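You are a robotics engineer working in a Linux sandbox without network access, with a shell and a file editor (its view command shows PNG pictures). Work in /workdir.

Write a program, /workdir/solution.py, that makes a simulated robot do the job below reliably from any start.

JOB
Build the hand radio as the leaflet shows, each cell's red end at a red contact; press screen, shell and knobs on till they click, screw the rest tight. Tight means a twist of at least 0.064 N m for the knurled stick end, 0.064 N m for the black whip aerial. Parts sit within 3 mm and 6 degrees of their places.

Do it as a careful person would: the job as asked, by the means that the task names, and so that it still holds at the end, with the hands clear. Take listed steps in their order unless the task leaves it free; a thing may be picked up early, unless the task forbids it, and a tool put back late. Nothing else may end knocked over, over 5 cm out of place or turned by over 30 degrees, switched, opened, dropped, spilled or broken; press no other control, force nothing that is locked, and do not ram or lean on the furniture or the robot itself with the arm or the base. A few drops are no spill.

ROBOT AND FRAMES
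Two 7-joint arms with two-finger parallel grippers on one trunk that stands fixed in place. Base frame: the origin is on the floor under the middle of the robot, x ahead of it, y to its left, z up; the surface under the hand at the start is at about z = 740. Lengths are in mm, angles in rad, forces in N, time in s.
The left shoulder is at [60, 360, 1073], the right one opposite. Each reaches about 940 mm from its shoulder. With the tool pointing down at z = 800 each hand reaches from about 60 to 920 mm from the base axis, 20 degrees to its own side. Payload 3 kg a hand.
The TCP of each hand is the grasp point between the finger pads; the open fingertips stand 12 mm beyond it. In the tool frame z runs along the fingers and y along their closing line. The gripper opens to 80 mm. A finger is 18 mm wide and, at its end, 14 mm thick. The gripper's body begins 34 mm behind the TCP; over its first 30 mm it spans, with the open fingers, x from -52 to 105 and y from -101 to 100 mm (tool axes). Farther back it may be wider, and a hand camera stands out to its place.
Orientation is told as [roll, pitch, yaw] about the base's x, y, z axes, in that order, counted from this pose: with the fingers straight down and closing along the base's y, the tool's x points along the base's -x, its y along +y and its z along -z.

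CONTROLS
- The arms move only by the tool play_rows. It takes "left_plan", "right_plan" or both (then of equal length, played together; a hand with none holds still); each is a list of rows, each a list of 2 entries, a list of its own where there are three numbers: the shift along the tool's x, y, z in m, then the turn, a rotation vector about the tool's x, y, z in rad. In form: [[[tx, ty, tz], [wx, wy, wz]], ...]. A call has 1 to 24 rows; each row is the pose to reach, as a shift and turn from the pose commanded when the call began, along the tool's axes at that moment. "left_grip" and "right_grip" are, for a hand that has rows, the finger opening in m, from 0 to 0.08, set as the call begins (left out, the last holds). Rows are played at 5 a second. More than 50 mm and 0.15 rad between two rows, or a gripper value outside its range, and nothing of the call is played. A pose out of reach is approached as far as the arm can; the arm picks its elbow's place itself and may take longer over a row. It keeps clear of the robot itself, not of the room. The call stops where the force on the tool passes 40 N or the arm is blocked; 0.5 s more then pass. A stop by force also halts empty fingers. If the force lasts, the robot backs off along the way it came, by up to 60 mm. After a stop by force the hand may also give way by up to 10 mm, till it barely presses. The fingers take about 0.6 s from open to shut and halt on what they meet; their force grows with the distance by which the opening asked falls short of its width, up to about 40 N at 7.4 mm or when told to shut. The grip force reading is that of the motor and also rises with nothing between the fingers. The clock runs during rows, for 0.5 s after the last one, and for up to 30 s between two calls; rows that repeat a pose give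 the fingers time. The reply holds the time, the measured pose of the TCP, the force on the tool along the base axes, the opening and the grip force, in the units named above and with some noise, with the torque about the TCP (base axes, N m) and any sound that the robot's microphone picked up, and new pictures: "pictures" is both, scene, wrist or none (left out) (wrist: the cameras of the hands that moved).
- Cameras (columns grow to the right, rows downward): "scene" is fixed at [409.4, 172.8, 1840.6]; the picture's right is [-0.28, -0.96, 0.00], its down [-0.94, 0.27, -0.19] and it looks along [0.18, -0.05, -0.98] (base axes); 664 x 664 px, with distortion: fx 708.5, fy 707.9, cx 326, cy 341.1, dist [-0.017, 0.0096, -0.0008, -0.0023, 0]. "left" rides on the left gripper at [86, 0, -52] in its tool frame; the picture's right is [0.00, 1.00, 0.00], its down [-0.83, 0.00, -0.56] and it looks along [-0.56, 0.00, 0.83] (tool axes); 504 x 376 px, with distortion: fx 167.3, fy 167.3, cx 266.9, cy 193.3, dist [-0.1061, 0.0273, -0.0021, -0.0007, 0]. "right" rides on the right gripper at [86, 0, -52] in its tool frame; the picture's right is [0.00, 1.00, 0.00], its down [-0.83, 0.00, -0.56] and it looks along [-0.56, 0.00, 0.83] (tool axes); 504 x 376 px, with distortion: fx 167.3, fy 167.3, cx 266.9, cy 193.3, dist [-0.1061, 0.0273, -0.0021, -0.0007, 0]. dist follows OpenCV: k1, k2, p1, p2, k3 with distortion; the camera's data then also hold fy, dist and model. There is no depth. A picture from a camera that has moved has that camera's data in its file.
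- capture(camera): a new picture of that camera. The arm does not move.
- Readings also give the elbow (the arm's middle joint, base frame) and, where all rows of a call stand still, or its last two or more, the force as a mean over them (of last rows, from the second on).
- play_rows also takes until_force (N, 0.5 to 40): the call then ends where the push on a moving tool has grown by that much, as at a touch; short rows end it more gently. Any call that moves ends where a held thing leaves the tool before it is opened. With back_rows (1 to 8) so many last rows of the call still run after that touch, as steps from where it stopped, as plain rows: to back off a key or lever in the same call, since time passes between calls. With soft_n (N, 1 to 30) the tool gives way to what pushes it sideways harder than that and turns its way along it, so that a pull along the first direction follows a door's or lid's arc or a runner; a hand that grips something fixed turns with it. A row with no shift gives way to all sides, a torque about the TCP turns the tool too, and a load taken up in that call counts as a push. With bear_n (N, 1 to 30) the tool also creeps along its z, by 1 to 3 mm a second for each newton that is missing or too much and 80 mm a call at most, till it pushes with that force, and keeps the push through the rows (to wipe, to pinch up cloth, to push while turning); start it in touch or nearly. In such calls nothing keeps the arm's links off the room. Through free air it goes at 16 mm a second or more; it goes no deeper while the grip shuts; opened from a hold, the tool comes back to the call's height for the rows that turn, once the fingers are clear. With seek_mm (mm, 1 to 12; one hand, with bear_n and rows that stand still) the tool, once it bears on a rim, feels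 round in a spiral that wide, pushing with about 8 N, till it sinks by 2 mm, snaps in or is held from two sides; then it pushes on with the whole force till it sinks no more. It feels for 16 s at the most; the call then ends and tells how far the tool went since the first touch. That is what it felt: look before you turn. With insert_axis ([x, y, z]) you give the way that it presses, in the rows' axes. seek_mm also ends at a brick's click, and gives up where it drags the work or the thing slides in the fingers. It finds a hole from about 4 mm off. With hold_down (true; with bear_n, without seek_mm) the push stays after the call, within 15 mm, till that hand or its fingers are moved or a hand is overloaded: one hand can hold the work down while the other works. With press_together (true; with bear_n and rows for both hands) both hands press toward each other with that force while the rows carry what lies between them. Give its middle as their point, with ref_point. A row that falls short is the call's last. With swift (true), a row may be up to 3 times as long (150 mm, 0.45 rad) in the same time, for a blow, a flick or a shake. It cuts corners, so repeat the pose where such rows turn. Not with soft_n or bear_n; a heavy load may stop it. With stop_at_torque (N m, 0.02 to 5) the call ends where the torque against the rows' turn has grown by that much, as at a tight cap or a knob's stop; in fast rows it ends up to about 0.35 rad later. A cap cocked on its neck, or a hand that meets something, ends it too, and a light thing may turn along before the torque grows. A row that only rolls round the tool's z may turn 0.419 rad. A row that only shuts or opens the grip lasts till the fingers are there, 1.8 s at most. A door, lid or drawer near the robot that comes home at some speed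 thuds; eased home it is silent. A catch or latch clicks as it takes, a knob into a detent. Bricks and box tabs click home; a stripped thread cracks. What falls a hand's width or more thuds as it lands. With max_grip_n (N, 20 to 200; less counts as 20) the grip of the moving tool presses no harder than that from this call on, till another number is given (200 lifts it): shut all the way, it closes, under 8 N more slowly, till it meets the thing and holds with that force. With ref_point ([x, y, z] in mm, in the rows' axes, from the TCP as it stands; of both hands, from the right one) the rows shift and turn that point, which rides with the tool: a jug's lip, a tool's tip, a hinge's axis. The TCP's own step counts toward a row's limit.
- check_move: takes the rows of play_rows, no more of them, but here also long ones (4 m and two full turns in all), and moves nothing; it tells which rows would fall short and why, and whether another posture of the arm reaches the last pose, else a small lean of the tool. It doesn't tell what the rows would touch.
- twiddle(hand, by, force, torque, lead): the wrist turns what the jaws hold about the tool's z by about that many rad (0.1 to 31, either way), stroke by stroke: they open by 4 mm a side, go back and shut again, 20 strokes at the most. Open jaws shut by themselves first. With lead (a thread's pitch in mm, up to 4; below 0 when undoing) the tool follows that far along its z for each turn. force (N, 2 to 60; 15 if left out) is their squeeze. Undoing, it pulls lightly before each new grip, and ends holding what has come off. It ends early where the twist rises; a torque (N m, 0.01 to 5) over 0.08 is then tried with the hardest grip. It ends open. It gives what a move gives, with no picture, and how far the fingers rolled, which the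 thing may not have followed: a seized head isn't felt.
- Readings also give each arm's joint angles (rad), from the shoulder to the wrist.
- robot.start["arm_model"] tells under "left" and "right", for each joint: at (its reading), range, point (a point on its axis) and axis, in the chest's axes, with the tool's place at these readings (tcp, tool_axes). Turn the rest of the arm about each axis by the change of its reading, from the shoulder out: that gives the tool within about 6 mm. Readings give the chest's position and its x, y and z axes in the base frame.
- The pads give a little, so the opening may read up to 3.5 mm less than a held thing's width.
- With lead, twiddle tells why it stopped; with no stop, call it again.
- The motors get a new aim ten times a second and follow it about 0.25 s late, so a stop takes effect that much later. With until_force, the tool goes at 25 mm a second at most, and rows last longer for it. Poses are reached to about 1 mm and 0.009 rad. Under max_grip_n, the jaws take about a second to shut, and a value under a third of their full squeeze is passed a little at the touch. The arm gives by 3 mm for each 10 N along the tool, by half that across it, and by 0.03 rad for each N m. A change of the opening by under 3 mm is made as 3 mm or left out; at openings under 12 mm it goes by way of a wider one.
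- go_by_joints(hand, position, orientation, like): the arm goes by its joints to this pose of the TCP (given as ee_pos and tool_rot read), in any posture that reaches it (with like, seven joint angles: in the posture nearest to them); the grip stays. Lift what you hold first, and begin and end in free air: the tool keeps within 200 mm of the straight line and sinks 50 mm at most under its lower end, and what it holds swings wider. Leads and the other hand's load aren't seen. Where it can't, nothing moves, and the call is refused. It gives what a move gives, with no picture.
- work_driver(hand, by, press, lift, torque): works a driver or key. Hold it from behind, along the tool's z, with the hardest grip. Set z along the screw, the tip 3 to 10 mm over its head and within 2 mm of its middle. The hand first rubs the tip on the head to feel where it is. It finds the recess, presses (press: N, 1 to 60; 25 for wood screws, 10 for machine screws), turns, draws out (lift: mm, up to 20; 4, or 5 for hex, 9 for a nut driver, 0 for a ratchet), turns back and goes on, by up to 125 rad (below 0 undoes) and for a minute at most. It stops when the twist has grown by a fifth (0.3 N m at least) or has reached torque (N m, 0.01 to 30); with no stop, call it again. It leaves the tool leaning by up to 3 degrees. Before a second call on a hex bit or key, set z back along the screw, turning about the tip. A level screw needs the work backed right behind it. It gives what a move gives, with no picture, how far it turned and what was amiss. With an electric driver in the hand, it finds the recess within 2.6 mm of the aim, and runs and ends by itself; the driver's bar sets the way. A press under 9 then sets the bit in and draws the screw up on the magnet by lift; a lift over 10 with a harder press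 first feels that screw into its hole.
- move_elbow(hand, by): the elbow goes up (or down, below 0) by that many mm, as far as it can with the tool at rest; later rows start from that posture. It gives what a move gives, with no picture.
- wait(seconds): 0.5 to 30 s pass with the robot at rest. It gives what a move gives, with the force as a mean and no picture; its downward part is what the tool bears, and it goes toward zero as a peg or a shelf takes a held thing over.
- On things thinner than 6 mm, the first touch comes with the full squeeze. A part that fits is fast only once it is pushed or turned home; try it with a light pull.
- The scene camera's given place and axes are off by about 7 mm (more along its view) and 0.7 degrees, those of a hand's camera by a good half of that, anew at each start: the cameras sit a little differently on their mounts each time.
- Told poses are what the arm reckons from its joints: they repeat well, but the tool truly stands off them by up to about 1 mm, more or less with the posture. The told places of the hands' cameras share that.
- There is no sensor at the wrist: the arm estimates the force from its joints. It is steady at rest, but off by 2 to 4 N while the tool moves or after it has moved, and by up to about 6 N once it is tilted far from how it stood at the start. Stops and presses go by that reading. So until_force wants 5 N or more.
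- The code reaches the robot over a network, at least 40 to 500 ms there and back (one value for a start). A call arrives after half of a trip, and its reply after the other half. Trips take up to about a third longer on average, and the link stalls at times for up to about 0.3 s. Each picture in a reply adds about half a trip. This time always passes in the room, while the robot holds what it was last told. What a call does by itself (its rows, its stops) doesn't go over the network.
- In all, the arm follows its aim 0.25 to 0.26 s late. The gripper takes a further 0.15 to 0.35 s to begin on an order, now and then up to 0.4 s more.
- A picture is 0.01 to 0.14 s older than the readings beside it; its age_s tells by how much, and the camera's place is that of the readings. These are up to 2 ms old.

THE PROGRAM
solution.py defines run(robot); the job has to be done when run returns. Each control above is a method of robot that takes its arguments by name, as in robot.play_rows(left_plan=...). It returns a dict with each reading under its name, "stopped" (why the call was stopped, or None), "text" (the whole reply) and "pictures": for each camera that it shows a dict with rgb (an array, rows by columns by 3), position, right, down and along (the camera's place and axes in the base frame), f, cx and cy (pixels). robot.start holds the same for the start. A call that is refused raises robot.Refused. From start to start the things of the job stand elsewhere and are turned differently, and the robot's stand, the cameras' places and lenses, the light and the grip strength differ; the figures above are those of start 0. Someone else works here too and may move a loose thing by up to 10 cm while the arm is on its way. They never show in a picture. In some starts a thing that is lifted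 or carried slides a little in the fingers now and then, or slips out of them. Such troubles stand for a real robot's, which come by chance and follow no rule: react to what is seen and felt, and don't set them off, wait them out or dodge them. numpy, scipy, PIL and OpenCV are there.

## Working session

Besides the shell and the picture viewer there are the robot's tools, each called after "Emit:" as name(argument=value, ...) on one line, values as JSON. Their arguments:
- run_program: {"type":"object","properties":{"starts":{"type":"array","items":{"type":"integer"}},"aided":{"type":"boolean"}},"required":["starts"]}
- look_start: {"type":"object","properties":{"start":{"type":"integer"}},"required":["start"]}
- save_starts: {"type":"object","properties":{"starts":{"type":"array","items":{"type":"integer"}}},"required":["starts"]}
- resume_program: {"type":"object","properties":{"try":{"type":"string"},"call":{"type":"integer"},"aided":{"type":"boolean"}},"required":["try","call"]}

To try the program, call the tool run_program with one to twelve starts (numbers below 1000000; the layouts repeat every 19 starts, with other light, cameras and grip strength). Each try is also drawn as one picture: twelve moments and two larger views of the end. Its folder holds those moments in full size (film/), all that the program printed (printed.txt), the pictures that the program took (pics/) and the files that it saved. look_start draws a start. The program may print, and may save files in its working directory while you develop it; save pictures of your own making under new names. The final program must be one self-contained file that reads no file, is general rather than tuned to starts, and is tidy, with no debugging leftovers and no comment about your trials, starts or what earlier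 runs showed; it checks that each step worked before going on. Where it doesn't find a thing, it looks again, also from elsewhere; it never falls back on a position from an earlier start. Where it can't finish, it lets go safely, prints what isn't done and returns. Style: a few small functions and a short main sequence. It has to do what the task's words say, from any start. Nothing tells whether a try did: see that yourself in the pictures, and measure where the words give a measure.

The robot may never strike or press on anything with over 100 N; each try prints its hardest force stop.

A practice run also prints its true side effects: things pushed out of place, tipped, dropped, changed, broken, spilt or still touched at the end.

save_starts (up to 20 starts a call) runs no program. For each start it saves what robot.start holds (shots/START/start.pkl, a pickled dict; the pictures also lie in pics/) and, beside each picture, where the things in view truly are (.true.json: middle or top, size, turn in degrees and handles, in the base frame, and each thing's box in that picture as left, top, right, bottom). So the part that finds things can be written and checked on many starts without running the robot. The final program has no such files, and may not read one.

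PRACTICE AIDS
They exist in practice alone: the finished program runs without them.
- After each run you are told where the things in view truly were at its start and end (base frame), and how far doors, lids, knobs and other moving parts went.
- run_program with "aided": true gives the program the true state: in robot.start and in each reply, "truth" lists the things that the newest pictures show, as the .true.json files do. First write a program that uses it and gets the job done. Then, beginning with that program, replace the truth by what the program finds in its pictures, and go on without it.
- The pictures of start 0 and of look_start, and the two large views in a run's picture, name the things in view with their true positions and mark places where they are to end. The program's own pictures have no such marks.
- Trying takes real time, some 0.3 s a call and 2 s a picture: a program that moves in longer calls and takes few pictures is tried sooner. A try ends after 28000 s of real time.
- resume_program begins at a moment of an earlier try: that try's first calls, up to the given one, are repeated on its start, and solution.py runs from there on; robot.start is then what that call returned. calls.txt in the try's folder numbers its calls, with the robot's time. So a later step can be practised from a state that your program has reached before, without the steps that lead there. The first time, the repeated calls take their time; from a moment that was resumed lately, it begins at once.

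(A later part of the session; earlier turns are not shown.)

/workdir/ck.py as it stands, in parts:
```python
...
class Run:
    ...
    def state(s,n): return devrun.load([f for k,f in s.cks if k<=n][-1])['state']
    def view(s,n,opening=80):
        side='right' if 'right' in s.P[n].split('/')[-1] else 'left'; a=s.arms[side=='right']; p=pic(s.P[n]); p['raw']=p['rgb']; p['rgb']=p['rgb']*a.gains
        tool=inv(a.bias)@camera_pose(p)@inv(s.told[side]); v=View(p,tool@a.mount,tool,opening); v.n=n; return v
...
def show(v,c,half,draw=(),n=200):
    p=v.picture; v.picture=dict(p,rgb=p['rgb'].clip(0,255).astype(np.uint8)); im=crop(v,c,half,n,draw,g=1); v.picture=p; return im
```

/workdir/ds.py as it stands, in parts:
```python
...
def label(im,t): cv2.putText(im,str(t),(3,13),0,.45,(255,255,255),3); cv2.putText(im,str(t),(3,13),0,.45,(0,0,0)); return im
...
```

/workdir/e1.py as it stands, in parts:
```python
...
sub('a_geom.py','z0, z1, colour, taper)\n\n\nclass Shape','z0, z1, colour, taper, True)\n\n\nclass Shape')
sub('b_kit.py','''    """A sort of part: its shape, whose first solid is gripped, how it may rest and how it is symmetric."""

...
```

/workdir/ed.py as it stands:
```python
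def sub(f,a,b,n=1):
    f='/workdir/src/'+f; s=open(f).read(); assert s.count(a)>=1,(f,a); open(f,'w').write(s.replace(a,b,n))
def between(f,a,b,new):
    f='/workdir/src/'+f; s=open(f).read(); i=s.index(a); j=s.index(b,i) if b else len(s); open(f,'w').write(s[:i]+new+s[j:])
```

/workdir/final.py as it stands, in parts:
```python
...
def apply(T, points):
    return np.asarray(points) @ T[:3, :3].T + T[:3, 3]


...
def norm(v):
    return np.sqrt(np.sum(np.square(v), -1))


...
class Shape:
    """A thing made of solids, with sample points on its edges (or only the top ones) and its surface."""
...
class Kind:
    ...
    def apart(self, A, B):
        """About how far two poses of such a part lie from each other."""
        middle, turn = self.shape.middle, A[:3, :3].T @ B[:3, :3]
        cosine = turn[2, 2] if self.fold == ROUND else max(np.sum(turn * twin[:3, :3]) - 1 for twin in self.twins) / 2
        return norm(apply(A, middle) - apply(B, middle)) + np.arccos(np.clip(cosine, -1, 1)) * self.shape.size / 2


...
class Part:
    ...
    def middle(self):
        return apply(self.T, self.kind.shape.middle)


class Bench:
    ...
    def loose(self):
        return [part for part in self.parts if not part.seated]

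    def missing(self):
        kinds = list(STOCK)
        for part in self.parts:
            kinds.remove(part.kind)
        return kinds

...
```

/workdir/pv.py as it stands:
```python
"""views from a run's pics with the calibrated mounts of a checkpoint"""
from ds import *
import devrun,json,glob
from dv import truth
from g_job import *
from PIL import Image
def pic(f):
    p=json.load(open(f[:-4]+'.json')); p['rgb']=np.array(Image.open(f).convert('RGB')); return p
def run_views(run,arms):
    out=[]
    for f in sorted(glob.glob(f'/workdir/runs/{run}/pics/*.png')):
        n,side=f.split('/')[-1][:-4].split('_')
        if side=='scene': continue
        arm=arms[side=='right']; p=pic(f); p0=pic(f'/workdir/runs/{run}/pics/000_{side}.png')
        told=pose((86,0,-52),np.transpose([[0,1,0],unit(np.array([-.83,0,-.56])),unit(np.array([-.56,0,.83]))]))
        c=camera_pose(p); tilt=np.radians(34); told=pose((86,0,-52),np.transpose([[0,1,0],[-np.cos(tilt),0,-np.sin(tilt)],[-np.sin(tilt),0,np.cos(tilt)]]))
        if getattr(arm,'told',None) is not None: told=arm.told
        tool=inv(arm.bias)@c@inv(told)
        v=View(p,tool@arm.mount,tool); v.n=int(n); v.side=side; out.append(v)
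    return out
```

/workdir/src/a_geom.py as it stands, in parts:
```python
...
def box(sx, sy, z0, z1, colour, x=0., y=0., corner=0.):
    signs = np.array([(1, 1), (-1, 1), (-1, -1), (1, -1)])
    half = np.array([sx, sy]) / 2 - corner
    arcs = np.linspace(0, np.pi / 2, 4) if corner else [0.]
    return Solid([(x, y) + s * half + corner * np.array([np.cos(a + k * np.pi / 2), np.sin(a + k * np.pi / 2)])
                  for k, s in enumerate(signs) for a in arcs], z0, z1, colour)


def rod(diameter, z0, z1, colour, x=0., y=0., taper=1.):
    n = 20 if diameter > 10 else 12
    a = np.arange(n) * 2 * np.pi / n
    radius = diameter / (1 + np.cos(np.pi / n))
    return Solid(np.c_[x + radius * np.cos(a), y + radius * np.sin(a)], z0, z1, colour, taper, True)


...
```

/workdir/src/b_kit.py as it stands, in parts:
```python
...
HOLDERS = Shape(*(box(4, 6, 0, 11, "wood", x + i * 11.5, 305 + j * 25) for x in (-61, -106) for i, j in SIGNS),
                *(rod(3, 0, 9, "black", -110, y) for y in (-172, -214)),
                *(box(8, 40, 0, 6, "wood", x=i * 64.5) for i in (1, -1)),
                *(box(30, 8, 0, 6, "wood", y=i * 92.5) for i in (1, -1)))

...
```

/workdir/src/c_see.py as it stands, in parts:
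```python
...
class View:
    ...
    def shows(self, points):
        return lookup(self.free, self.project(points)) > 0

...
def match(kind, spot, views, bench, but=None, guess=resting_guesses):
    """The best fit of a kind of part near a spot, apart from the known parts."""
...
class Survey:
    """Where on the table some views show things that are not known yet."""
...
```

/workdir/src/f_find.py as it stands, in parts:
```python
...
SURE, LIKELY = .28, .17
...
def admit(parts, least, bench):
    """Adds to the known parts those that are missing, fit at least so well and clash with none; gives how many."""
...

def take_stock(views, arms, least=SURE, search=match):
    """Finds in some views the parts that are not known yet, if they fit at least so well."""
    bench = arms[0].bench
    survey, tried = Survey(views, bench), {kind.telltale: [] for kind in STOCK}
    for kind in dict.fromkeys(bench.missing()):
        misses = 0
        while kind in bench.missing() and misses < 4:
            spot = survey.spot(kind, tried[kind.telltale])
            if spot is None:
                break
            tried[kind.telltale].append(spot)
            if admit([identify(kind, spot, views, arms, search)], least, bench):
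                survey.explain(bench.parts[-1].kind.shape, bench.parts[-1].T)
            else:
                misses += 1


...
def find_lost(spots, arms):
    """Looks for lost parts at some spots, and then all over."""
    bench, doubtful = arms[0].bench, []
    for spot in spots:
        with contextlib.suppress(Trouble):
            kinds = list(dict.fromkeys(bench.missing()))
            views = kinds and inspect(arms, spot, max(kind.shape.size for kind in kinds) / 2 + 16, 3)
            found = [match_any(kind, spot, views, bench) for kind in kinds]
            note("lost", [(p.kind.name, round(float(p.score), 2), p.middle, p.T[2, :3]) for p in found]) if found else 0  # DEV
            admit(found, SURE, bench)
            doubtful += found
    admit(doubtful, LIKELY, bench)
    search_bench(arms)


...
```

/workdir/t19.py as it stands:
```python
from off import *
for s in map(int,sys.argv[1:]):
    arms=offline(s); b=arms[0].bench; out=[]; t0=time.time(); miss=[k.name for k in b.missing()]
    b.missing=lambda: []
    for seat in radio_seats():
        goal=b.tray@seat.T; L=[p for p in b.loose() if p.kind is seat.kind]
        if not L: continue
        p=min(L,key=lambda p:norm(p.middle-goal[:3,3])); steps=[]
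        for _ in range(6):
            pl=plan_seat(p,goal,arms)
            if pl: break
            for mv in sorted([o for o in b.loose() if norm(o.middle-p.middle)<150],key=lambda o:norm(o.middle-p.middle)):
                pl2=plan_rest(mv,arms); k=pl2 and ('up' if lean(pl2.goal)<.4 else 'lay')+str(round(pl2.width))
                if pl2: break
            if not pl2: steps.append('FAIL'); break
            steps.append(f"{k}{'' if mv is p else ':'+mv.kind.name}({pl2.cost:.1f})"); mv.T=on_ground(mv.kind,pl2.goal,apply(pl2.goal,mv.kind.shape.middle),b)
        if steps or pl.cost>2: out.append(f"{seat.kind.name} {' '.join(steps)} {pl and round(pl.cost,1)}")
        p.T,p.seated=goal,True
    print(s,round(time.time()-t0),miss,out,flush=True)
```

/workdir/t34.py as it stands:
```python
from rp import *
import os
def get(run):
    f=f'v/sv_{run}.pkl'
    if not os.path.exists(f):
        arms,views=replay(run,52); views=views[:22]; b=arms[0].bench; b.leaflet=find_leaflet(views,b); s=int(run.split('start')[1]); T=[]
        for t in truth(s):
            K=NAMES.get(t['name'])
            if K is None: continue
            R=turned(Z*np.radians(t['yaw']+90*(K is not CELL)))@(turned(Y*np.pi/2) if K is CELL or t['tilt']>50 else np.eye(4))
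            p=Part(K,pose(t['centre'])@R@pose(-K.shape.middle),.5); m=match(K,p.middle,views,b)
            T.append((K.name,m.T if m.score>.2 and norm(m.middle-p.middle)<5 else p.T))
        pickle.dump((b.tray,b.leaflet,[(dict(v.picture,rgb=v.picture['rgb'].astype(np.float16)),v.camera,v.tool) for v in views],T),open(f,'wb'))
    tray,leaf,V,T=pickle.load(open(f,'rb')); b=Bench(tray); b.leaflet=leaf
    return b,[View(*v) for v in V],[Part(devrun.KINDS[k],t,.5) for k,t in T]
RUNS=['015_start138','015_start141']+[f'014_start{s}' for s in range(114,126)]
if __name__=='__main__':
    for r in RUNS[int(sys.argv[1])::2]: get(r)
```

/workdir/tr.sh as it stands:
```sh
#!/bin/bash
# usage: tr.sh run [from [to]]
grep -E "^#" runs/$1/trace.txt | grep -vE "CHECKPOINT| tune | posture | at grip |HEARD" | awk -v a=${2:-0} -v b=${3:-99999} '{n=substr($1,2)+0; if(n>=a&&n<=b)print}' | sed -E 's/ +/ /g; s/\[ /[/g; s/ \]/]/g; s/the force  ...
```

```bash
cd /workdir; cat rp.py; cat > t49.py <<'EOF'
from ck import *
ims=[]
rails=Shape(*(box(4,44,0,7,"wood",x,165) for x in (-39,1)))
for run in sys.argv[1:]:
    R=Run(run); st=R.state(10**9); b=st[0][0].bench
    c=apply(b.tray,(-19,165,4))
    V=[]
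    for n in R.P:
        if n>150:
            try: v=R.view(n,20)
            except Exception as e: continue
            if v.shows(c) and norm(v.eye-c)<190: V.append(v)
        if len(V)>40: break
    V=sorted(V,key=lambda v:norm(v.eye-c))[:4]
    ims.append(np.hstack([label(show(v,c,40,[(rails,b.tray)],n=300),v.n) for v in V]+[np.zeros((300,300,3),np.uint8)]*(4-len(V))))
cv2.imwrite('v/a.png',np.vstack(ims))
EOF
ls runs | tail -30; OMP_NUM_THREADS=1 python t49.py 020_start186 020_start171
```

```text
"""replay: calibrated views of a run from its pictures; view.n is the trace's call number"""
from pv import *
import re,f_find,os
class R:
    Refused=KeyError
    def __init__(s,st): s.start=st
tilt=np.radians(34); TOLD=pose((86.8,-1.3,-51),np.transpose([[0,1,0],[-np.cos(tilt),0,-np.sin(tilt)],[-np.sin(tilt),0,np.cos(tilt)]]))
def run_pictures(run):
    D=f'/workdir/runs/{run}/'
    fs=sorted((f for f in glob.glob(D+'pics/*.png') if not f.split('/')[-1].startswith('000') and 'scene' not in f),key=lambda f:int(f.split('/')[-1].split('_')[0]))
    ns=[int(l.split()[0]) for l in open(D+'trace.txt') if "'pictures': 'wrist'" in l and not l.startswith('#')]
    return list(zip(ns,fs))
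def replay(run,upto=10**9):
    s=int(run.split('start')[1])
    st=pickle.load(open(f'/workdir/shots/{s%19}/start.pkl','rb')); arms=set_up(R(st)); bench=arms[0].bench
    views=[]
    for n,f in run_pictures(run):
        if n>upto: break
        arm=arms['right' in f.split('/')[-1]]; p=pic(f)
        if arm.gains is None: arm.gains=white_balance(p['rgb'])
        p['rgb']=p['rgb']*arm.gains
        v=View(p,camera_pose(p),camera_pose(p)@inv(TOLD)); v.n=n; v.side=arm.side; views.append(v)
    for arm in arms:
        V=[v for v in views if v.side==arm.side]; arm.mount=TOLD; tune(arm,V[:4],V[4:11])
        for v in V[11:]: v.tool=inv(arm.bias)@v.tool; v.camera=v.tool@arm.mount
    return arms,views
014_start125
015_start138
015_start141
016_start152
016_start153
016_start154
016_start155
016_start156
016_start157
016_start158
016_start159
016_start161
016_start162
016_start163
016_start164
017_start152
018_start152
019_start152
020_start160
020_start165
020_start166
020_start167
020_start168
020_start169
020_start170
020_start171
020_start172
020_start176
020_start186
020_start187
```

View /workdir/v/a.png

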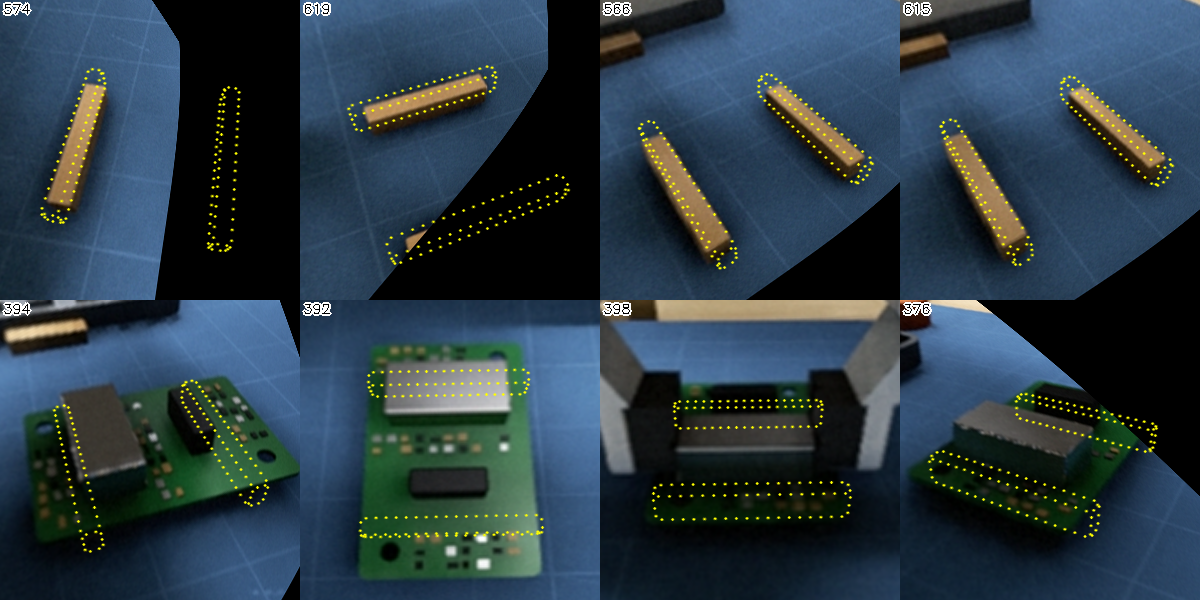

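```bash
cd /workdir; cat > t49.py <<'EOF'
from ck import *
ims=[]
rails=Shape(*(box(6,36,0,7,"wood",x,165) for x in (-39.5,.5)))
for run in sys.argv[1:]:
    R=Run(run); st=R.state(10**9); b=st[0][0].bench
    c=apply(b.tray,(-19,165,4))
    n0=[n for n,f in R.cks if 'doneboard' in f][0]
    V=[]
    for n in R.P:
        if n>n0:
            try: v=R.view(n,20)
            except Exception as e: continue
            if v.shows(c) and norm(v.eye-c)<220: V.append(v)
        if len(V)>30: break
    V=sorted(V,key=lambda v:norm(v.eye-c))[:6]
    T,sh=fit(rails,b.tray,V,ON_LEVEL)
    print(run,len(V),apply(inv(b.tray)@T,rails.middle).round(1),round(sh,2))
    ims.append(np.hstack([label(show(v,c,40,[(rails,b.tray)],n=200),v.n) for v in V[:2]]))
cv2.imwrite('v/a.png',np.vstack([np.hstack(ims[k:k+3]) for k in range(0,len(ims),3)]))
EOF
OMP_NUM_THREADS=1 python t49.py $(ls runs | grep ^020)
```

```text
020_start160 6 [-18.2 164.5   3.5] 0.43
020_start165 6 [-19.1 164.9   3. ] 0.77
020_start166 6 [-18.5 164.8   3.1] 0.48
020_start167 6 [-19.3 165.1   2.6] 0.54
020_start168 6 [-18.9 165.1   2.9] 0.7
020_start169 6 [-19.2 165.8   3.3] 0.5
020_start170 6 [-18.7 164.5   3.1] 0.57
020_start171 6 [-19.5 165.2   2.8] 0.6
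020_start172 6 [-20.  167.    2.9] 0.66
020_start176 6 [-18.8 165.1   3.2] 0.55
020_start186 6 [-18.5 164.8   2.9] 0.47
020_start187 6 [-18.6 165.1   3.5] 0.52
```

View /workdir/v/a.png

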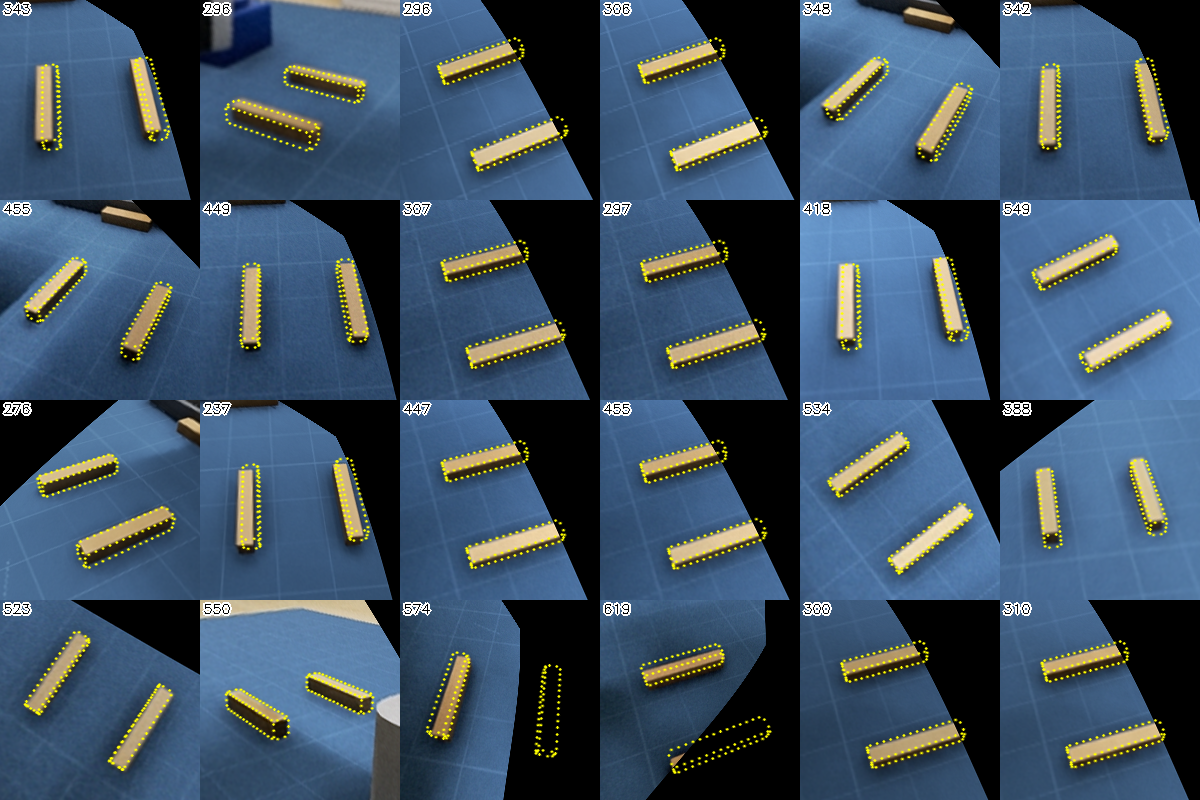

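```bash
cd /workdir; cat off.py; python - <<'EOF'
from ed import *
sub('b_kit.py','''                *(rod(3, 0, 9, "black", -110, y) for y in (-172, -214)),
''','''                *(rod(3, 0, 9, "black", -110, y) for y in (-172, -214)),
                *(box(6, 36, 0, 6, "wood", x, 165) for x in (-39, 1)),
''')
EOF
bash tr.sh 020_start186 495 560 | cut -c1-220
```

```text
"""offline arms from a saved start with the true parts"""
from pv import *
import c_see,e_plan,g_job,time
class R:
    Refused=KeyError
    def __init__(s,st): s.start=st
def offline(s):
    st=pickle.load(open(f'/workdir/shots/{s}/start.pkl','rb')); arms=set_up(R(st)); bench=arms[0].bench
    cal=pickle.load(open('/workdir/v/cal.pkl','rb'))
    if (s,'left') in cal: bench.tray=cal[s,'left'][0]; bench.leaflet=bench.tray@LEAFLET_AT
    for t in truth(s):
        K=NAMES.get(t['name'])
        if K is None: continue
        T=turned(Z*np.radians(t['yaw']+90*(K is not CELL)))@(turned(Y*np.pi/2) if K is CELL or t['tilt']>50 else np.eye(4))
        if K in bench.missing(): bench.parts.append(Part(K,pose(t['centre'])@T@pose(-K.shape.middle),0))
    p=st['pictures']['scene']; bench.leaflet=find_leaflet([aligned(View(p,camera_pose(p)),bench)],bench)
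    return arms
#497 pick stick end right stroke 22 drift [-0.37 -0.39 -0.01] 0.562
#499 gripped 10.6 of 11.5 -0.715 0.618
#501 TROUBLE the stick end slipped out of the fingers 
#507 change [574.6 25.68 758.07] 0.818
#507 change [458.05 -7.9 749.99] 0.759
#513 lost [('stick end', 0.07, array([563.29, 22.93, 755.74]), array([1. , 0.02, 0.]))]
#519 lost [('stick end', 0.17, array([461.72, 5.73, 746.74]), array([-0.98, 0.22, -0.]))]
#525 lost [('stick end', 0.12, array([471.62, 6.34, 748.14]), array([-0.95, 0.17, 0.28]))]
```

```bash
cd /workdir; cat > t50.py <<'EOF'
from ck import *
import f_find,time
from f_find import *
R=Run('020_start186'); arms=R.state(501)[0]; b=arms[0].bench
print([ (p.kind.name,p.middle.round()) for p in b.loose()])
st=[p for p in b.loose() if p.kind is STICK]
p=min(st,key=lambda p:norm(p.middle-[470,0,750])); b.parts.remove(p)
V=[R.view(n,20) for n in R.P if 507<n<=525]; print([v.n for v in V])
for spot in ([458.05,-7.9,750],[461.7,5.7,750],[471,6,750]):
    for vs in (V[3:6],V[6:9],V):
        f=match(STICK,np.array(spot),vs,b); print(spot,len(vs),round(f.score,2),f.middle.round(1))
S=Survey(V,b); tried=[]
for k in range(6):
    s=S.spot(STICK,tried)
    if s is None: break
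    tried.append(s); f=match(STICK,s,V,b); print('survey',s.round(),round(f.score,2),f.middle.round(1))
EOF
OMP_NUM_THREADS=1 python t50.py; grep -n "identify\|stick" runs/020_start186/trace.txt | sed -n 1,60p | cut -c1-160
```

```text
[('aerial', array([805., -60., 790.])), ('stick end', array([580.,  43., 755.])), ('stick end', array([582., -74., 755.]))]
[509, 511, 513, 515, 517, 519, 521, 523, 525]
[458.05, -7.9, 750] 3 0.1 [461.2   3.1 746.8]
[458.05, -7.9, 750] 3 0.12 [459.9   3.2 746.7]
[458.05, -7.9, 750] 9 0.13 [462.3   1.9 746.8]
[461.7, 5.7, 750] 3 0.28 [463.4  10.  746.6]
[461.7, 5.7, 750] 3 0.19 [461.6   9.6 746.7]
[461.7, 5.7, 750] 9 0.27 [463.4  10.1 746.8]
[471, 6, 750] 3 0.25 [463.5   9.9 746.6]
[471, 6, 750] 3 0.2 [463.4  11.3 746.7]
[471, 6, 750] 9 0.27 [463.6  10.  746.7]
survey [461.   9. 750.] 0.27 [463.7  10.  746.7]
survey [ 313. -127.  750.] 0.08 [ 323.1 -127.8  746.7]
survey [ 313. -147.  750.] 0.08 [ 287.6 -179.3  746.8]
survey [ 313. -167.  750.] 0.07 [ 287.8 -190.   746.7]
survey [309. -55. 750.] 0.04 [314.2 -57.4 746.8]
survey [313. -71. 750.] 0.05 [314.5 -59.9 746.8]
51:#48 identify upper shell [ 713.6  -135.33  758.  ] [('upper shell', 0.71)]
52:#48 identify red gimbal [788.98 452.75 758.  ] [('red gimbal', 0.5)]
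53:#48 identify blue gimbal [709.09 348.67 758.  ] [('blue gimbal', 0.5)]
54:#48 identify board [669.18 264.62 758.  ] [('board', 0.49)]
55:#48 identify cell [636.97 464.59 758.  ] [('cell', 0.44)]
56:#48 identify cell [525.02 412.47 749.  ] [('cell', 0.38)]
57:#48 identify knob [ 541.72 -239.51  749.  ] [('knob', 0.64)]
58:#48 identify knob [ 589.79 -307.46  749.  ] [('knob', 0.47)]
65:#54 identify aerial [897.04 392.87 749.  ] [('screen', 0.46)]
71:#58 identify aerial [805.52 -59.23 758.  ] [('aerial', 0.56)]
77:#62 identify speaker [809.16 280.77 758.  ] [('speaker', 0.52)]
83:#66 identify sender [533.35 104.48 749.  ] [('pot', 0.59)]
90:#70 identify sender [505.19 252.45 749.  ] [('pot', 0.61)]
97:#74 identify sender [581.41  44.53 758.  ] [('stick end', 0.44)]
104:#78 identify sender [732.97 460.69 758.  ] [('sender', 0.45)]
113:#85 identify stick end [577.54 -75.47 758.  ] [('stick end', 0.42)]
752:#491 locate stick end 0.403 [580.46  43.16 755.64] 0.913 1.57
756:#493 bore stick end 1.57 [0.04] [0.99]
757:#493 plan stick end right 0.375 [ 8.77 -2.04  8.55] 1.41e-06 1.41e-06 1.57
763:#497 pick stick end right stroke 22 drift [-0.37 -0.39 -0.01] 0.562
770:#501 TROUBLE the stick end slipped out of the fingers 
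788:#513 lost [('stick end', 0.07, array([563.29,  22.93, 755.74]), array([1.  , 0.02, 0.  ]))]
798:#519 lost [('stick end', 0.17, array([461.72,   5.73, 746.74]), array([-0.98,  0.22, -0.  ]))]
808:#525 lost [('stick end', 0.12, array([471.62,   6.34, 748.14]), array([-0.95,  0.17,  0.28]))]
856:#562 identify stick end [701.16 272.64 758.99] [('stick end', 0.11)]
863:#566 identify stick end [661.16 264.63 758.99] [('stick end', 0.09)]
870:#570 identify stick end [701.16 252.64 758.99] [('stick end', 0.12)]
877:#574 identify stick end [657.16 280.63 758.99] [('stick end', 0.1)]
921:#611 identify stick end [701.16 264.64 758.99] [('stick end', 0.12)]
928:#615 identify stick end [661.16 268.63 758.99] [('stick end', 0.1)]
935:#619 identify stick end [661.16 248.63 758.99] [('stick end', 0.14)]
942:#623 identify stick end [705.16 280.64 758.99] [('stick end', 0.11)]
983:#659 identify stick end [661.16 260.63 758.99] [('stick end', 0.12)]
990:#663 identify stick end [701.16 272.64 758.99] [('stick end', 0.1)]
997:#667 identify stick end [701.16 252.64 758.99] [('stick end', 0.11)]
1004:#671 identify stick end [661.16 280.63 758.99] [('stick end', 0.11)]
1005:#671 TROUBLE the stick end was not found 
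1051:#713 identify stick end [701.16 272.64 758.99] [('stick end', 0.11)]
1058:#717 identify stick end [661.16 268.63 758.99] [('stick end', 0.09)]
1065:#721 identify stick end [701.16 252.64 758.99] [('stick end', 0.13)]
1072:#725 identify stick end [665.16 252.64 758.99] [('stick end', 0.11)]
1116:#762 identify stick end [701.16 268.64 758.99] [('stick end', 0.13)]
1123:#766 identify stick end [661.16 260.63 758.99] [('stick end', 0.11)]
1130:#770 identify stick end [701.16 248.64 758.99] [('stick end', 0.12)]
1137:#774 identify stick end [661.16 280.63 758.99] [('stick end', 0.14)]
1182:#811 identify stick end [701.16 272.64 758.99] [('stick end', 0.11)]
1189:#815 identify stick end [661.16 260.63 758.99] [('stick end', 0.1)]
1196:#819 identify stick end [701.16 252.64 758.99] [('stick end', 0.13)]
1203:#823 identify stick end [661.16 280.63 758.99] [('stick end', 0.13)]
1204:#823 TROUBLE the stick end was not found 
1250:#865 identify stick end [701.16 268.64 758.99] [('stick end', 0.11)]
1257:#869 identify stick end [661.16 268.63 758.99] [('stick end', 0.11)]
1264:#873 identify stick end [657.16 252.63 758.99] [('stick end', 0.1)]
1271:#877 identify stick end [705.16 252.64 758.99] [('stick end', 0.1)]
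1316:#914 identify stick end [701.16 268.64 758.99] [('stick end', 0.11)]
1323:#918 identify stick end [661.16 264.63 758.99] [('stick end', 0.13)]
1330:#922 identify stick end [701.16 248.64 758.99] [('stick end', 0.13)]
1337:#926 identify stick end [465.18   4.62 749.99] [('stick end', 0.38)]
1345:#932 locate stick end 0.374 [582.31 -73.99 755.79] 1.05 1.57
1348:#934 bore stick end 1.57 [1.12] [-0.03]
```

```bash
cd /workdir; python - <<'EOF'
from ed import *
sub('f_find.py','''    """Looks for lost parts at some spots, and then all over."""
    bench, doubtful = arms[0].bench, []''','''    """Looks for lost parts at some spots, then around these, and then all over."""
    bench, doubtful, seen = arms[0].bench, [], []''')
sub('f_find.py','''            doubtful += found
    admit(doubtful, LIKELY, bench)''','''            doubtful, seen = doubtful + found, seen + views
    if bench.missing():
        take_stock(seen, arms, SURE, match_any, 3)
    admit(doubtful, LIKELY, bench)''')
sub('f_find.py','def take_stock(views, arms, least=SURE, search=match):','def take_stock(views, arms, least=SURE, search=match, most_misses=6):')
sub('f_find.py','misses < 4:','misses < most_misses:')
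EOF
cat sol_full.py; cat build.py; cat devrun.py | head -80; ls v/*.pkl; grep -ln "take_stock" *.py
```

```text
import sys,traceback,shutil
def run(robot):
    sys.path[:0]=['/workdir','/workdir/src']
    import devrun, g_job as m
    px=devrun.Proxy(robot); devrun.hook(px)
    try: m.run(px)
    except Exception: px.note(traceback.format_exc()); print('CRASH')
import re,sys
out=''
for f in 'a_geom b_kit c_see d_arm e_plan f_find g_job'.split():
    out+=''.join(l for l in open(f'/workdir/src/{f}.py') if not l.rstrip().endswith('# DEV'))+'\n'
out=re.sub(r'\n{4,}','\n\n\n',out).rstrip('\n')+'\n'
compile(out,'final','exec')
open(sys.argv[1],'w').write(out)
print(len(out.split('\n')),'lines; longest',max(map(len,out.split('\n'))))
"""dev harness: call counter, trace, checkpoints"""
import os,sys,time,pickle,json,traceback,glob,io
sys.path[:0]=['/workdir','/workdir/src']
import numpy as np
np.set_printoptions(precision=2,suppress=True,linewidth=220)
import b_kit
KINDS={k.name:k for k in b_kit.STOCK}
def fmt(w):
    if isinstance(w,(float,np.floating)): return f'{w:.3g}' if abs(w)<100 else f'{w:.1f}'
    return str(w)
class Proxy:
    def __init__(s,robot):
        s.r=robot; s.start=robot.start; s.Refused=robot.Refused; s.n=0; s.f=open('trace.txt','w',buffering=1); s.last=robot.start; s.truth={}; s.t0=time.time()
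    def note(s,*w): print(f'#{s.n}',*map(fmt,w),file=s.f)
    def __getattr__(s,name):
        if name.startswith('__'): raise AttributeError(name)
        def call(**k):
            if time.time()-s.t0>80*60: raise TimeoutError('dev wall limit')
            try: r=getattr(s.r,name)(**k)
            except s.Refused as e:
                print(f'  {s.n+1} {name} REFUSED {e}',file=s.f); raise
            s.n+=1; s.last=r if 'clock' in r else s.last
            side=k.get('hand') or ('left' if 'left_plan' in k else 'right' if 'right_plan' in k else 'left')
            o={a:(np.round(b,4).tolist() if not isinstance(b,str) else b) for a,b in k.items() if a not in('left_plan','right_plan','like','position','orientation','hand')}
            pl=k.get(side+'_plan'); mv=f'{len(pl)}x{np.array(pl[-1][0])*1000}' if pl else ''
            extra=[l for l in r.get('text','').split('\n') if l and not l.startswith(('left_','right_','chest','clock')) and 'joints allow a turn' not in l]
            try: print(f"  {s.n} t{r['clock']:.0f} {name[:5]} {side[0]} {mv} {o or ''} -> {np.array(r[side+'_ee_pos'])} F{np.array(r[side+'_contact_force'])} w{r[side+'_gripper_width']} {r['stopped'] or ''} {extra}",file=s.f)
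            except KeyError: print(f'  {s.n} {name}',file=s.f)
            return r
        return call
class P(pickle.Pickler):
    def persistent_id(s,o):
        if isinstance(o,Proxy): return 'robot'
        if isinstance(o,b_kit.Kind): return 'k:'+o.name
class U(pickle.Unpickler):
    def persistent_load(s,i): return s.robot if i=='robot' else KINDS[i[2:]]
def save(px,state,tag):
    P(open(f'ck_{px.n}_{tag.replace(" ","")}.pkl','wb')).dump(dict(state=state,n=px.n,clock=px.last['clock'])); px.note('CHECKPOINT',tag,'wall',time.time()-px.t0,'cpu',time.process_time())
def load(path,px=None):
    u=U(open(path,'rb')); u.robot=px; return u.load()
def resume(px):
    c=px.start['clock']
    if c<.01: return None
    tr=open('/workdir/resume.txt').read().split()
    f=[f for t in tr[::2] for f in glob.glob(f'/workdir/runs/{t}/ck_{tr[1]}_*.pkl')][0]
    d=load(f,px); px.n=d['n']; px.note('resumed',f,d['clock'],c); return d['state']
def hook(px):
    for name,m in list(sys.modules.items()):
        if getattr(m,'__file__',None) and '/workdir/src/' in m.__file__:
            m.note=px.note; m.checkpoint=lambda state,tag: save(px,state,tag); m.PX=px
v/T2.pkl
v/c1.pkl
v/c2.pkl
v/cal.pkl
v/cases114.pkl
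v/cases115.pkl
v/cases116.pkl
v/cases117.pkl
v/cases118.pkl
v/cases119.pkl
v/cases120.pkl
v/cases121.pkl
v/cases122.pkl
v/cases123.pkl
v/cases124.pkl
v/cases125.pkl
v/cols.pkl
v/e0.pkl
v/e1.pkl
v/loc.pkl
v/sv_014_start114.pkl
v/sv_014_start115.pkl
v/sv_014_start116.pkl
v/sv_014_start117.pkl
v/sv_014_start118.pkl
v/sv_014_start119.pkl
v/sv_014_start120.pkl
v/sv_014_start121.pkl
v/sv_014_start122.pkl
v/sv_014_start123.pkl
v/sv_014_start124.pkl
v/sv_014_start125.pkl
v/sv_015_start138.pkl
v/sv_015_start141.pkl
v/tray0.pkl
v/tray1.pkl
v/tray10.pkl
v/tray11.pkl
v/tray12.pkl
v/tray13.pkl
v/tray14.pkl
v/tray15.pkl
v/tray16.pkl
v/tray17.pkl
v/tray18.pkl
v/tray2.pkl
v/tray3.pkl
v/tray4.pkl
v/tray5.pkl
v/tray6.pkl
v/tray7.pkl
v/tray8.pkl
v/tray9.pkl
final.py
t33.py
```

```bash
cd /workdir; (OMP_NUM_THREADS=1 python t19.py 0 1 2 3 4 5 6 7 8 > v/p1.txt 2>&1 &  OMP_NUM_THREADS=1 python t19.py 9 10 11 12 13 14 15 16 17 18 > v/p2.txt 2>&1; wait); cat v/p1.txt v/p2.txt | cut -c1-260
```

```text
0 30 [] ['cell lay18(2.1) 2.1', 'sender lay24(4.3) up36(2.5) 1.3', 'board  2.3', 'blue gimbal up44(1.8) 1.8', 'stick end lay12(0.5) up12(3.7) 0.2', 'stick end lay17(1.8) up12(5.5) 0.2']
1 23 [] ['sender up16(1.2) 0.5', 'board  2.3', 'red gimbal  3.5', 'blue gimbal  4.5', 'knob up20(6.0) 0.6', 'stick end up12(4.6) 0.2', 'stick end lay12(3.2) up12(6.8) 0.3']
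2 16 [] ['board  2.3', 'screen up40(6.6) 1.3', 'knob  2.1', 'stick end up12(6.1) 0.2', 'stick end up12(3.8) 0.2']
3 17 [] ['board  2.3', 'stick end up12(3.6) 0.3', 'stick end up12(5.9) 0.3']
4 25 [] ['sender up36(4.0) 0.7', 'board  2.3', 'pot up22(4.4) 0.5', 'stick end up12(3.7) 0.3', 'stick end lay17(1.5) up12(6.7) 0.2']
5 21 [] ['board  2.3', 'screen up40(2.3) 1.6', 'pot up22(3.6) 0.6', 'blue gimbal  3.2', 'stick end up12(3.1) 0.2', 'stick end lay12(0.9) up12(5.9) 0.2']
6 26 [] ['speaker  2.2', 'board  2.3', 'screen lay9(5.4) up40(6.2) 1.1', 'blue gimbal up44(2.9) 1.8', 'stick end up12(3.5) 0.2', 'stick end lay17(3.4) up12(6.4) 0.3']
7 20 [] ['board  2.3', 'pot up22(2.4) 0.7', 'stick end up12(3.8) 0.2', 'stick end lay17(2.7) up12(6.8) 0.2']
8 21 [] ['board  2.3', 'stick end up12(6.6) 0.2', 'stick end up12(3.5) 0.2']
9 15 [] ['board  2.3', 'red gimbal up44(1.6) 1.8', 'blue gimbal  2.6', 'stick end up12(3.4) 0.2', 'stick end up12(3.4) 0.2']
10 23 [] ['board  2.3', 'pot up22(2.4) 0.6', 'knob  2.1', 'stick end lay12(0.4) up12(6.5) 0.2', 'stick end up12(5.8) 0.2']
11 19 [] ['cell  2.1', 'sender up16(1.3) 0.6', 'board  2.3', 'stick end up12(5.8) 0.3', 'stick end up12(5.8) 0.3']
12 18 [] ['board  2.3', 'pot up22(3.0) 0.7', 'knob  2.0', 'stick end up12(3.5) 0.2', 'stick end up12(5.6) 0.2']
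13 16 [] ['cell  2.0', 'board  2.3', 'screen up40(4.4) 1.0', 'stick end up12(3.4) 0.2', 'stick end up12(4.1) 0.2']
14 22 [] ['sender up36(5.0) 0.6', 'board  2.3', 'stick end up12(4.2) 0.2', 'stick end lay17(2.0) up12(6.3) 0.2']
15 39 [] ['board  2.3', 'screen up44:red gimbal(1.1) up40(2.0) 1.0', 'knob up20(3.0) 0.6', 'stick end lay12(0.3) up12(6.7) 0.2', 'stick end up12(3.7) 0.2', 'aerial up12(0.5) 0.2']
16 19 [] ['cell lay18(1.4) 1.1', 'speaker up18(1.0) 1.0', 'board  2.3', 'pot up22(2.4) 0.6', 'red gimbal  3.3', 'stick end up12(3.2) 0.2', 'stick end up12(3.3) 0.2']
17 13 [] ['sender  3.3', 'speaker  2.1', 'board  2.3', 'red gimbal  3.1', 'blue gimbal  4.0', 'stick end up12(3.5) 0.2', 'stick end up12(3.6) 0.3']
18 16 [] ['board  2.3', 'stick end up12(3.8) 0.2', 'stick end up12(3.6) 0.2']
```

```bash
cd /workdir; cat t33.py; cat > t51.py <<'EOF'
from ck import *
from f_find import *
for run in sys.argv[1:]:
    R=Run(run); arms=R.state(R.cks[0][0])[0]; b=arms[0].bench
    true=[p for p in b.parts if p.kind is BOARD][0]
    b.parts=[p for p in b.parts if p.kind in (SHELL,RED_GIMBAL,BLUE_GIMBAL)]
    V=[R.view(n,80) for n in sorted(R.P)[:22]]
    S=Survey(V,b); s=S.spot(BOARD,[]); f=match(BOARD,s,V,b)
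    print(run,(s-true.middle).round(),round(f.score,2),'was',round(true.score,2),round(BOARD.apart(f.T,true.T),1),flush=True)
EOF
OMP_NUM_THREADS=1 python t51.py $(ls runs | grep ^020) $(ls runs | grep ^016)
```

```text
from t34 import *
import f_find,time
for run in RUNS[int(sys.argv[1])::2]:
    b,views,T=get(run); out=[]; arms=[type('A',(),dict(bench=b))]
    def ident(kind,spot,views,arms):
        c=[p for p in T if p not in b.parts and (p.kind is kind or {p.kind,kind}<=set(DULL))]
        p=min(c,key=lambda p:norm((p.middle-spot)[:2])); d=norm((p.middle-spot)[:2])
        if d<14+p.kind.shape.size/5: out.append(f'{p.kind.name[:3]}{d:.0f}'); return p
        q=min(T,key=lambda p:norm((p.middle-spot)[:2])); out.append(f'X[{kind.name[:3]} {spot[0]:.0f},{spot[1]:.0f} {q.kind.name[:3]}{norm((q.middle-spot)[:2]):.0f}]'); return Part(kind,pose(spot),0)
    f_find.identify=ident; t=time.time(); f_find.take_stock(views,arms,SURE)
    print(run[-3:],' '.join(out),'MISSING',[k.name for k in b.missing()],round(time.time()-t,1),flush=True)
020_start160 [-4. -4. -2.] 0.43 was 0.61 2.2
020_start165 [-4. -4. -3.] 0.4 was 0.43 1.9
020_start166 [-4.  0. -3.] 0.41 was 0.5 2.0
020_start167 [-4.  0. -2.] 0.48 was 0.49 2.5
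020_start168 [-4. -4. -2.] 0.52 was 0.51 1.0
020_start169 [-4. -4. -3.] 0.29 was 0.45 1.7
020_start170 [-4. -0. -3.] 0.52 was 0.5 1.8
020_start171 [-4. -0. -3.] 0.35 was 0.46 1.4
020_start172 [-4. -4. -3.] 0.38 was 0.48 1.5
020_start176 [-4. -4. -3.] 0.41 was 0.53 1.0
020_start186 [-4. -4. -2.] 0.48 was 0.49 1.7
020_start187 [-4. -4. -4.] 0.55 was 0.55 1.6
016_start152 [-4.  0. -3.] 0.38 was 0.43 2.0
016_start153 [-4. -4. -3.] 0.4 was 0.55 1.5
016_start154 [-4. -8. -2.] 0.38 was 0.47 1.9
016_start155 [-4. -4. -3.] 0.45 was 0.56 1.2
016_start156 [-4. -4. -3.] 0.48 was 0.6 1.1
016_start157 [-4. -4. -3.] 0.41 was 0.52 1.6
016_start158 [-4. -4. -3.] 0.4 was 0.51 1.4
016_start159 [-4. -4. -3.] 0.59 was 0.58 1.3
016_start161 [-4. -4. -3.] 0.44 was 0.55 1.6
016_start162 [-4. -4. -4.] 0.52 was 0.59 1.7
016_start163 [-4. -4. -2.] 0.44 was 0.48 1.9
016_start164 [-4. -4. -3.] 0.48 was 0.51 0.6
```

```bash
cd /workdir; sed -e 's/^for run in/import b_kit,c_see\nH=b_kit.HOLDERS; b_kit.HOLDERS=c_see.HOLDERS=Shape(*[s for s in H.solids if abs(s.low[:,1].mean()-165)>1]); print(len(H.solids),len(b_kit.HOLDERS.solids))\nfor run in/' t51.py > t52.py; OMP_NUM_THREADS=1 python t52.py 020_start160 020_start169 020_start171 020_start172 016_start153 016_start155
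```

```text
16 14
020_start160 [-12.  -4.  -2.] 0.43 was 0.61 2.2
020_start169 [-12.  -0.  -3.] 0.39 was 0.45 1.4
020_start171 [-12.  -0.  -3.] 0.35 was 0.46 1.3
020_start172 [-12.   0.  -3.] 0.38 was 0.48 1.5
016_start153 [-12.   0.  -3.] 0.5 was 0.55 1.6
016_start155 [-12.  -4.  -3.] 0.45 was 0.56 1.2
```

```bash
cd /workdir; python build.py final.py; grep -n "note(\|DEV\|checkpoint\|state(\|truth\|open(\|self.last\|SEATS" final.py; python -m pyflakes final.py 2>/dev/null; sed -n 1,185p final.py
```

```text
1848 lines; longest 120
"""Builds the hand radio. Lengths are in mm, angles in rad, poses are 4 x 4 matrices."""
import contextlib
import itertools

import cv2
import numpy as np
from scipy.spatial import cKDTree
from scipy.spatial.transform import Rotation

cv2.setNumThreads(1)
X, Y, Z = np.eye(3)


# ---------------------------------------------------------------- geometry

def pose(at=(0, 0, 0), turn=(0, 0, 0)):
    """A pose from a point and a rotation vector or matrix."""
    T = np.eye(4)
    turn = np.asarray(turn, float)
    T[:3, :3] = turn if turn.ndim == 2 else cv2.Rodrigues(turn)[0]
    T[:3, 3] = at
    return T


def turned(vector):
    return pose(turn=vector)


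def inv(T):
    return pose(-T[:3, 3] @ T[:3, :3], T[:3, :3].T)


def apply(T, points):
    return np.asarray(points) @ T[:3, :3].T + T[:3, 3]


def rotvec(T):
    return Rotation.from_matrix(T[:3, :3]).as_rotvec()


def norm(v):
    return np.sqrt(np.sum(np.square(v), -1))


def cross(a, b):
    a, b = np.asarray(a), np.asarray(b)
    return a[..., [1, 2, 0]] * b[..., [2, 0, 1]] - a[..., [2, 0, 1]] * b[..., [1, 2, 0]]


def unit(v):
    return v / (norm(v)[..., None] + 1e-12)


def swing(a, b):
    """The shortest turn that takes direction a to direction b."""
    axis = cross(a, b)
    return turned(unit(axis if norm(axis) > 1e-9 else cross(a, [.6, .8, .01]))
                  * np.arctan2(norm(axis), np.dot(a, b)))


def nudged(T, step):
    """T shifted by step[:3] and turned about its own origin by step[3:], in the outer axes."""
    return pose(T[:3, 3] + step[:3], turned(step[3:])[:3, :3] @ T[:3, :3])


def lean(T):
    """How far a pose's z stands off the vertical."""
    return np.arccos(min(1, abs(T[2, 2])))


def spread(a, b, gap):
    """Evenly spaced points between a and b."""
    n = max(1, int(round(norm(b - a) / gap)))
    return a + np.outer((np.arange(n) + .5) / n, b - a)


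class Solid:
    """An upright convex prism or frustum."""

    def __init__(self, outline, z0, z1, colour, taper=1., is_round=False):
        outline = np.array(outline, float)
        middle, n = outline.mean(0), len(outline)
        self.low = np.c_[outline, np.full(n, z0)]
        self.high = np.c_[middle + (outline - middle) * taper, np.full(n, z1)]
        sides = unit(cross(np.roll(self.low, -1, 0) - self.low, self.high - self.low))
        self.normals = np.r_[sides, [-Z, Z]]
        self.offsets = np.r_[np.sum(sides * self.low, 1), -z0, z1]
        self.colour, self.is_round = colour, is_round

    def edges(self, gap):
        """Rows of point, direction, the normals of both faces, and whether the edge is sharp."""
        n = len(self.low)
        for i in range(n):
            side, before = self.normals[i], self.normals[i - 1 if i else n - 1]
            for a, b, other in ((self.low[i], self.low[(i + 1) % n], -Z),
                                (self.high[i], self.high[(i + 1) % n], Z),
                                (self.low[i], self.high[i], before)):
                for p in spread(a, b, gap):
                    yield np.r_[p, unit(b - a), side, other, side @ other < .8]

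    def skin(self, gap):
        """Rows of point and normal, all over the surface."""
        n = len(self.low)
        for i in range(n):
            j = (i + 1) % n
            for t in spread(np.zeros(1), np.ones(1), gap / norm(self.low[j] - self.low[i])):
                for p in spread(self.low[i] * (1 - t) + self.low[j] * t,
                                self.high[i] * (1 - t) + self.high[j] * t, gap):
                    yield np.r_[p, self.normals[i]]
        for ring, normal in ((self.low, -Z), (self.high, Z)):
            lo, hi = ring.min(0), ring.max(0)
            for x, y in itertools.product(*(spread(lo[[k]], hi[[k]], gap)[:, 0] for k in (0, 1))):
                if self.holds(np.array([x, y, lo[2]]), .01):
                    yield np.r_[x, y, lo[2], normal]

    def holds(self, points, margin=0.):
        return np.all(points @ self.normals.T < self.offsets + margin, -1)


def box(sx, sy, z0, z1, colour, x=0., y=0., corner=0.):
    signs = np.array([(1, 1), (-1, 1), (-1, -1), (1, -1)])
    half = np.array([sx, sy]) / 2 - corner
    arcs = np.linspace(0, np.pi / 2, 4) if corner else [0.]
    return Solid([(x, y) + s * half + corner * np.array([np.cos(a + k * np.pi / 2), np.sin(a + k * np.pi / 2)])
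                  for k, s in enumerate(signs) for a in arcs], z0, z1, colour)


def rod(diameter, z0, z1, colour, x=0., y=0., taper=1.):
    n = 20 if diameter > 10 else 12
    a = np.arange(n) * 2 * np.pi / n
    radius = diameter / (1 + np.cos(np.pi / n))
    return Solid(np.c_[x + radius * np.cos(a), y + radius * np.sin(a)], z0, z1, colour, taper, True)


class Shape:
    """A thing made of solids, with sample points on its edges (or only the top ones) and its surface."""

    def __init__(self, *solids, gap=2.5, tops=False):
        self.solids = solids
        self.normals = np.vstack([s.normals for s in solids])
        self.offsets = np.concatenate([s.offsets for s in solids])
        self.firsts = np.cumsum([0] + [len(s.offsets) for s in solids[:-1]])
        edge = np.array([(*e, k) for k, s in enumerate(solids) for e in s.edges(gap) if not tops or e[11] > .99])
        self.palette = np.array([s.colour for s in solids])
        self.edge = edge[self.depth(edge[:, :3] + .02 * edge[:, 6:9] + .1 * edge[:, 9:12] * (not tops)) > 0]
        rim = self.edge[:, :3] - .6 * self.edge[:, 6:9] * [1, 1, 0] + .05 * self.edge[:, 9:12]
        self.edge = np.c_[self.edge, (self.depth(rim) < 0) & (np.abs(self.edge[:, 11]) > .99)]
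        for s in solids:
            same = s.holds(rim) & (self.palette[self.edge[:, 13].astype(int)] == s.colour) & (self.edge[:, 14] > 0)
            self.edge, rim = self.edge[~same], rim[~same]
        skin, colours = map(np.array, zip(*((p, s.colour) for s in solids for p in s.skin(1.6 * gap))))
        bare = self.depth(skin[:, :3] + .05 * skin[:, 3:]) > 0
        self.skin, self.colours = skin[bare], colours[bare]
        self.corners = np.vstack([np.r_[s.low, s.high] for s in solids])
        self.middle = (self.corners.min(0) + self.corners.max(0)) / 2
        self.size = np.ptp(self.corners, axis=0).max()
        dots = np.r_[self.edge[:, :3], self.skin[:, :3]]
        self.dots = dots[np.unique(np.round(dots / gap), axis=0, return_index=True)[1]]

    def depth(self, points):
        """About how far each point lies outside the shape; below 0 inside."""
        return np.maximum.reduceat(points @ self.normals.T - self.offsets, self.firsts, -1).min(-1)

    def hides(self, points, eye):
        """Whether the shape stands between each point and the eye."""
        rate = (eye - points) @ self.normals.T
        t = (self.offsets - .15 - points @ self.normals.T) / np.where(np.abs(rate) < 1e-9, 1e-9, rate)
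        return np.any(np.maximum.reduceat(np.where(rate < 0, t, 0), self.firsts, 1).clip(0)
                      < np.minimum.reduceat(np.where(rate > -1e-9, t, 1), self.firsts, 1).clip(max=1), 1)

    def outline(self, T, eye):
        """The edge points in view from the eye, the outward direction across the edge, and the colour inside."""
        local, e = apply(inv(T), eye), self.edge
        side, cap = (np.sum((local - e[:, :3]) * e[:, k:k + 3], 1) > 0 for k in (6, 9))
        cap &= e[:, 14] == 0
        e = np.c_[e, side ^ cap][np.where(e[:, 12] > 0, side | cap, side ^ cap)]
        e = e[~self.hides(e[:, :3], local)]
        across = unit(cross(local - e[:, :3], e[:, 3:6]))
        across *= np.sign(np.sum(across * (e[:, 6:9] + e[:, 9:12] * e[:, 15:]), 1))[:, None]
        return apply(T, e[:, :3]), across @ T[:3, :3].T, self.palette[e[:, 13].astype(int)]


# ---------------------------------------------------------------- the kit
# Seats are told in the tray's frame: its origin is on the mat under the middle of the lower shell,
# x runs from the cells to the aerial, y to the left.
```

```bash
cd /workdir; cp final.py solution.py; cp final.py final_v1.py
```

```text
(no output)
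```

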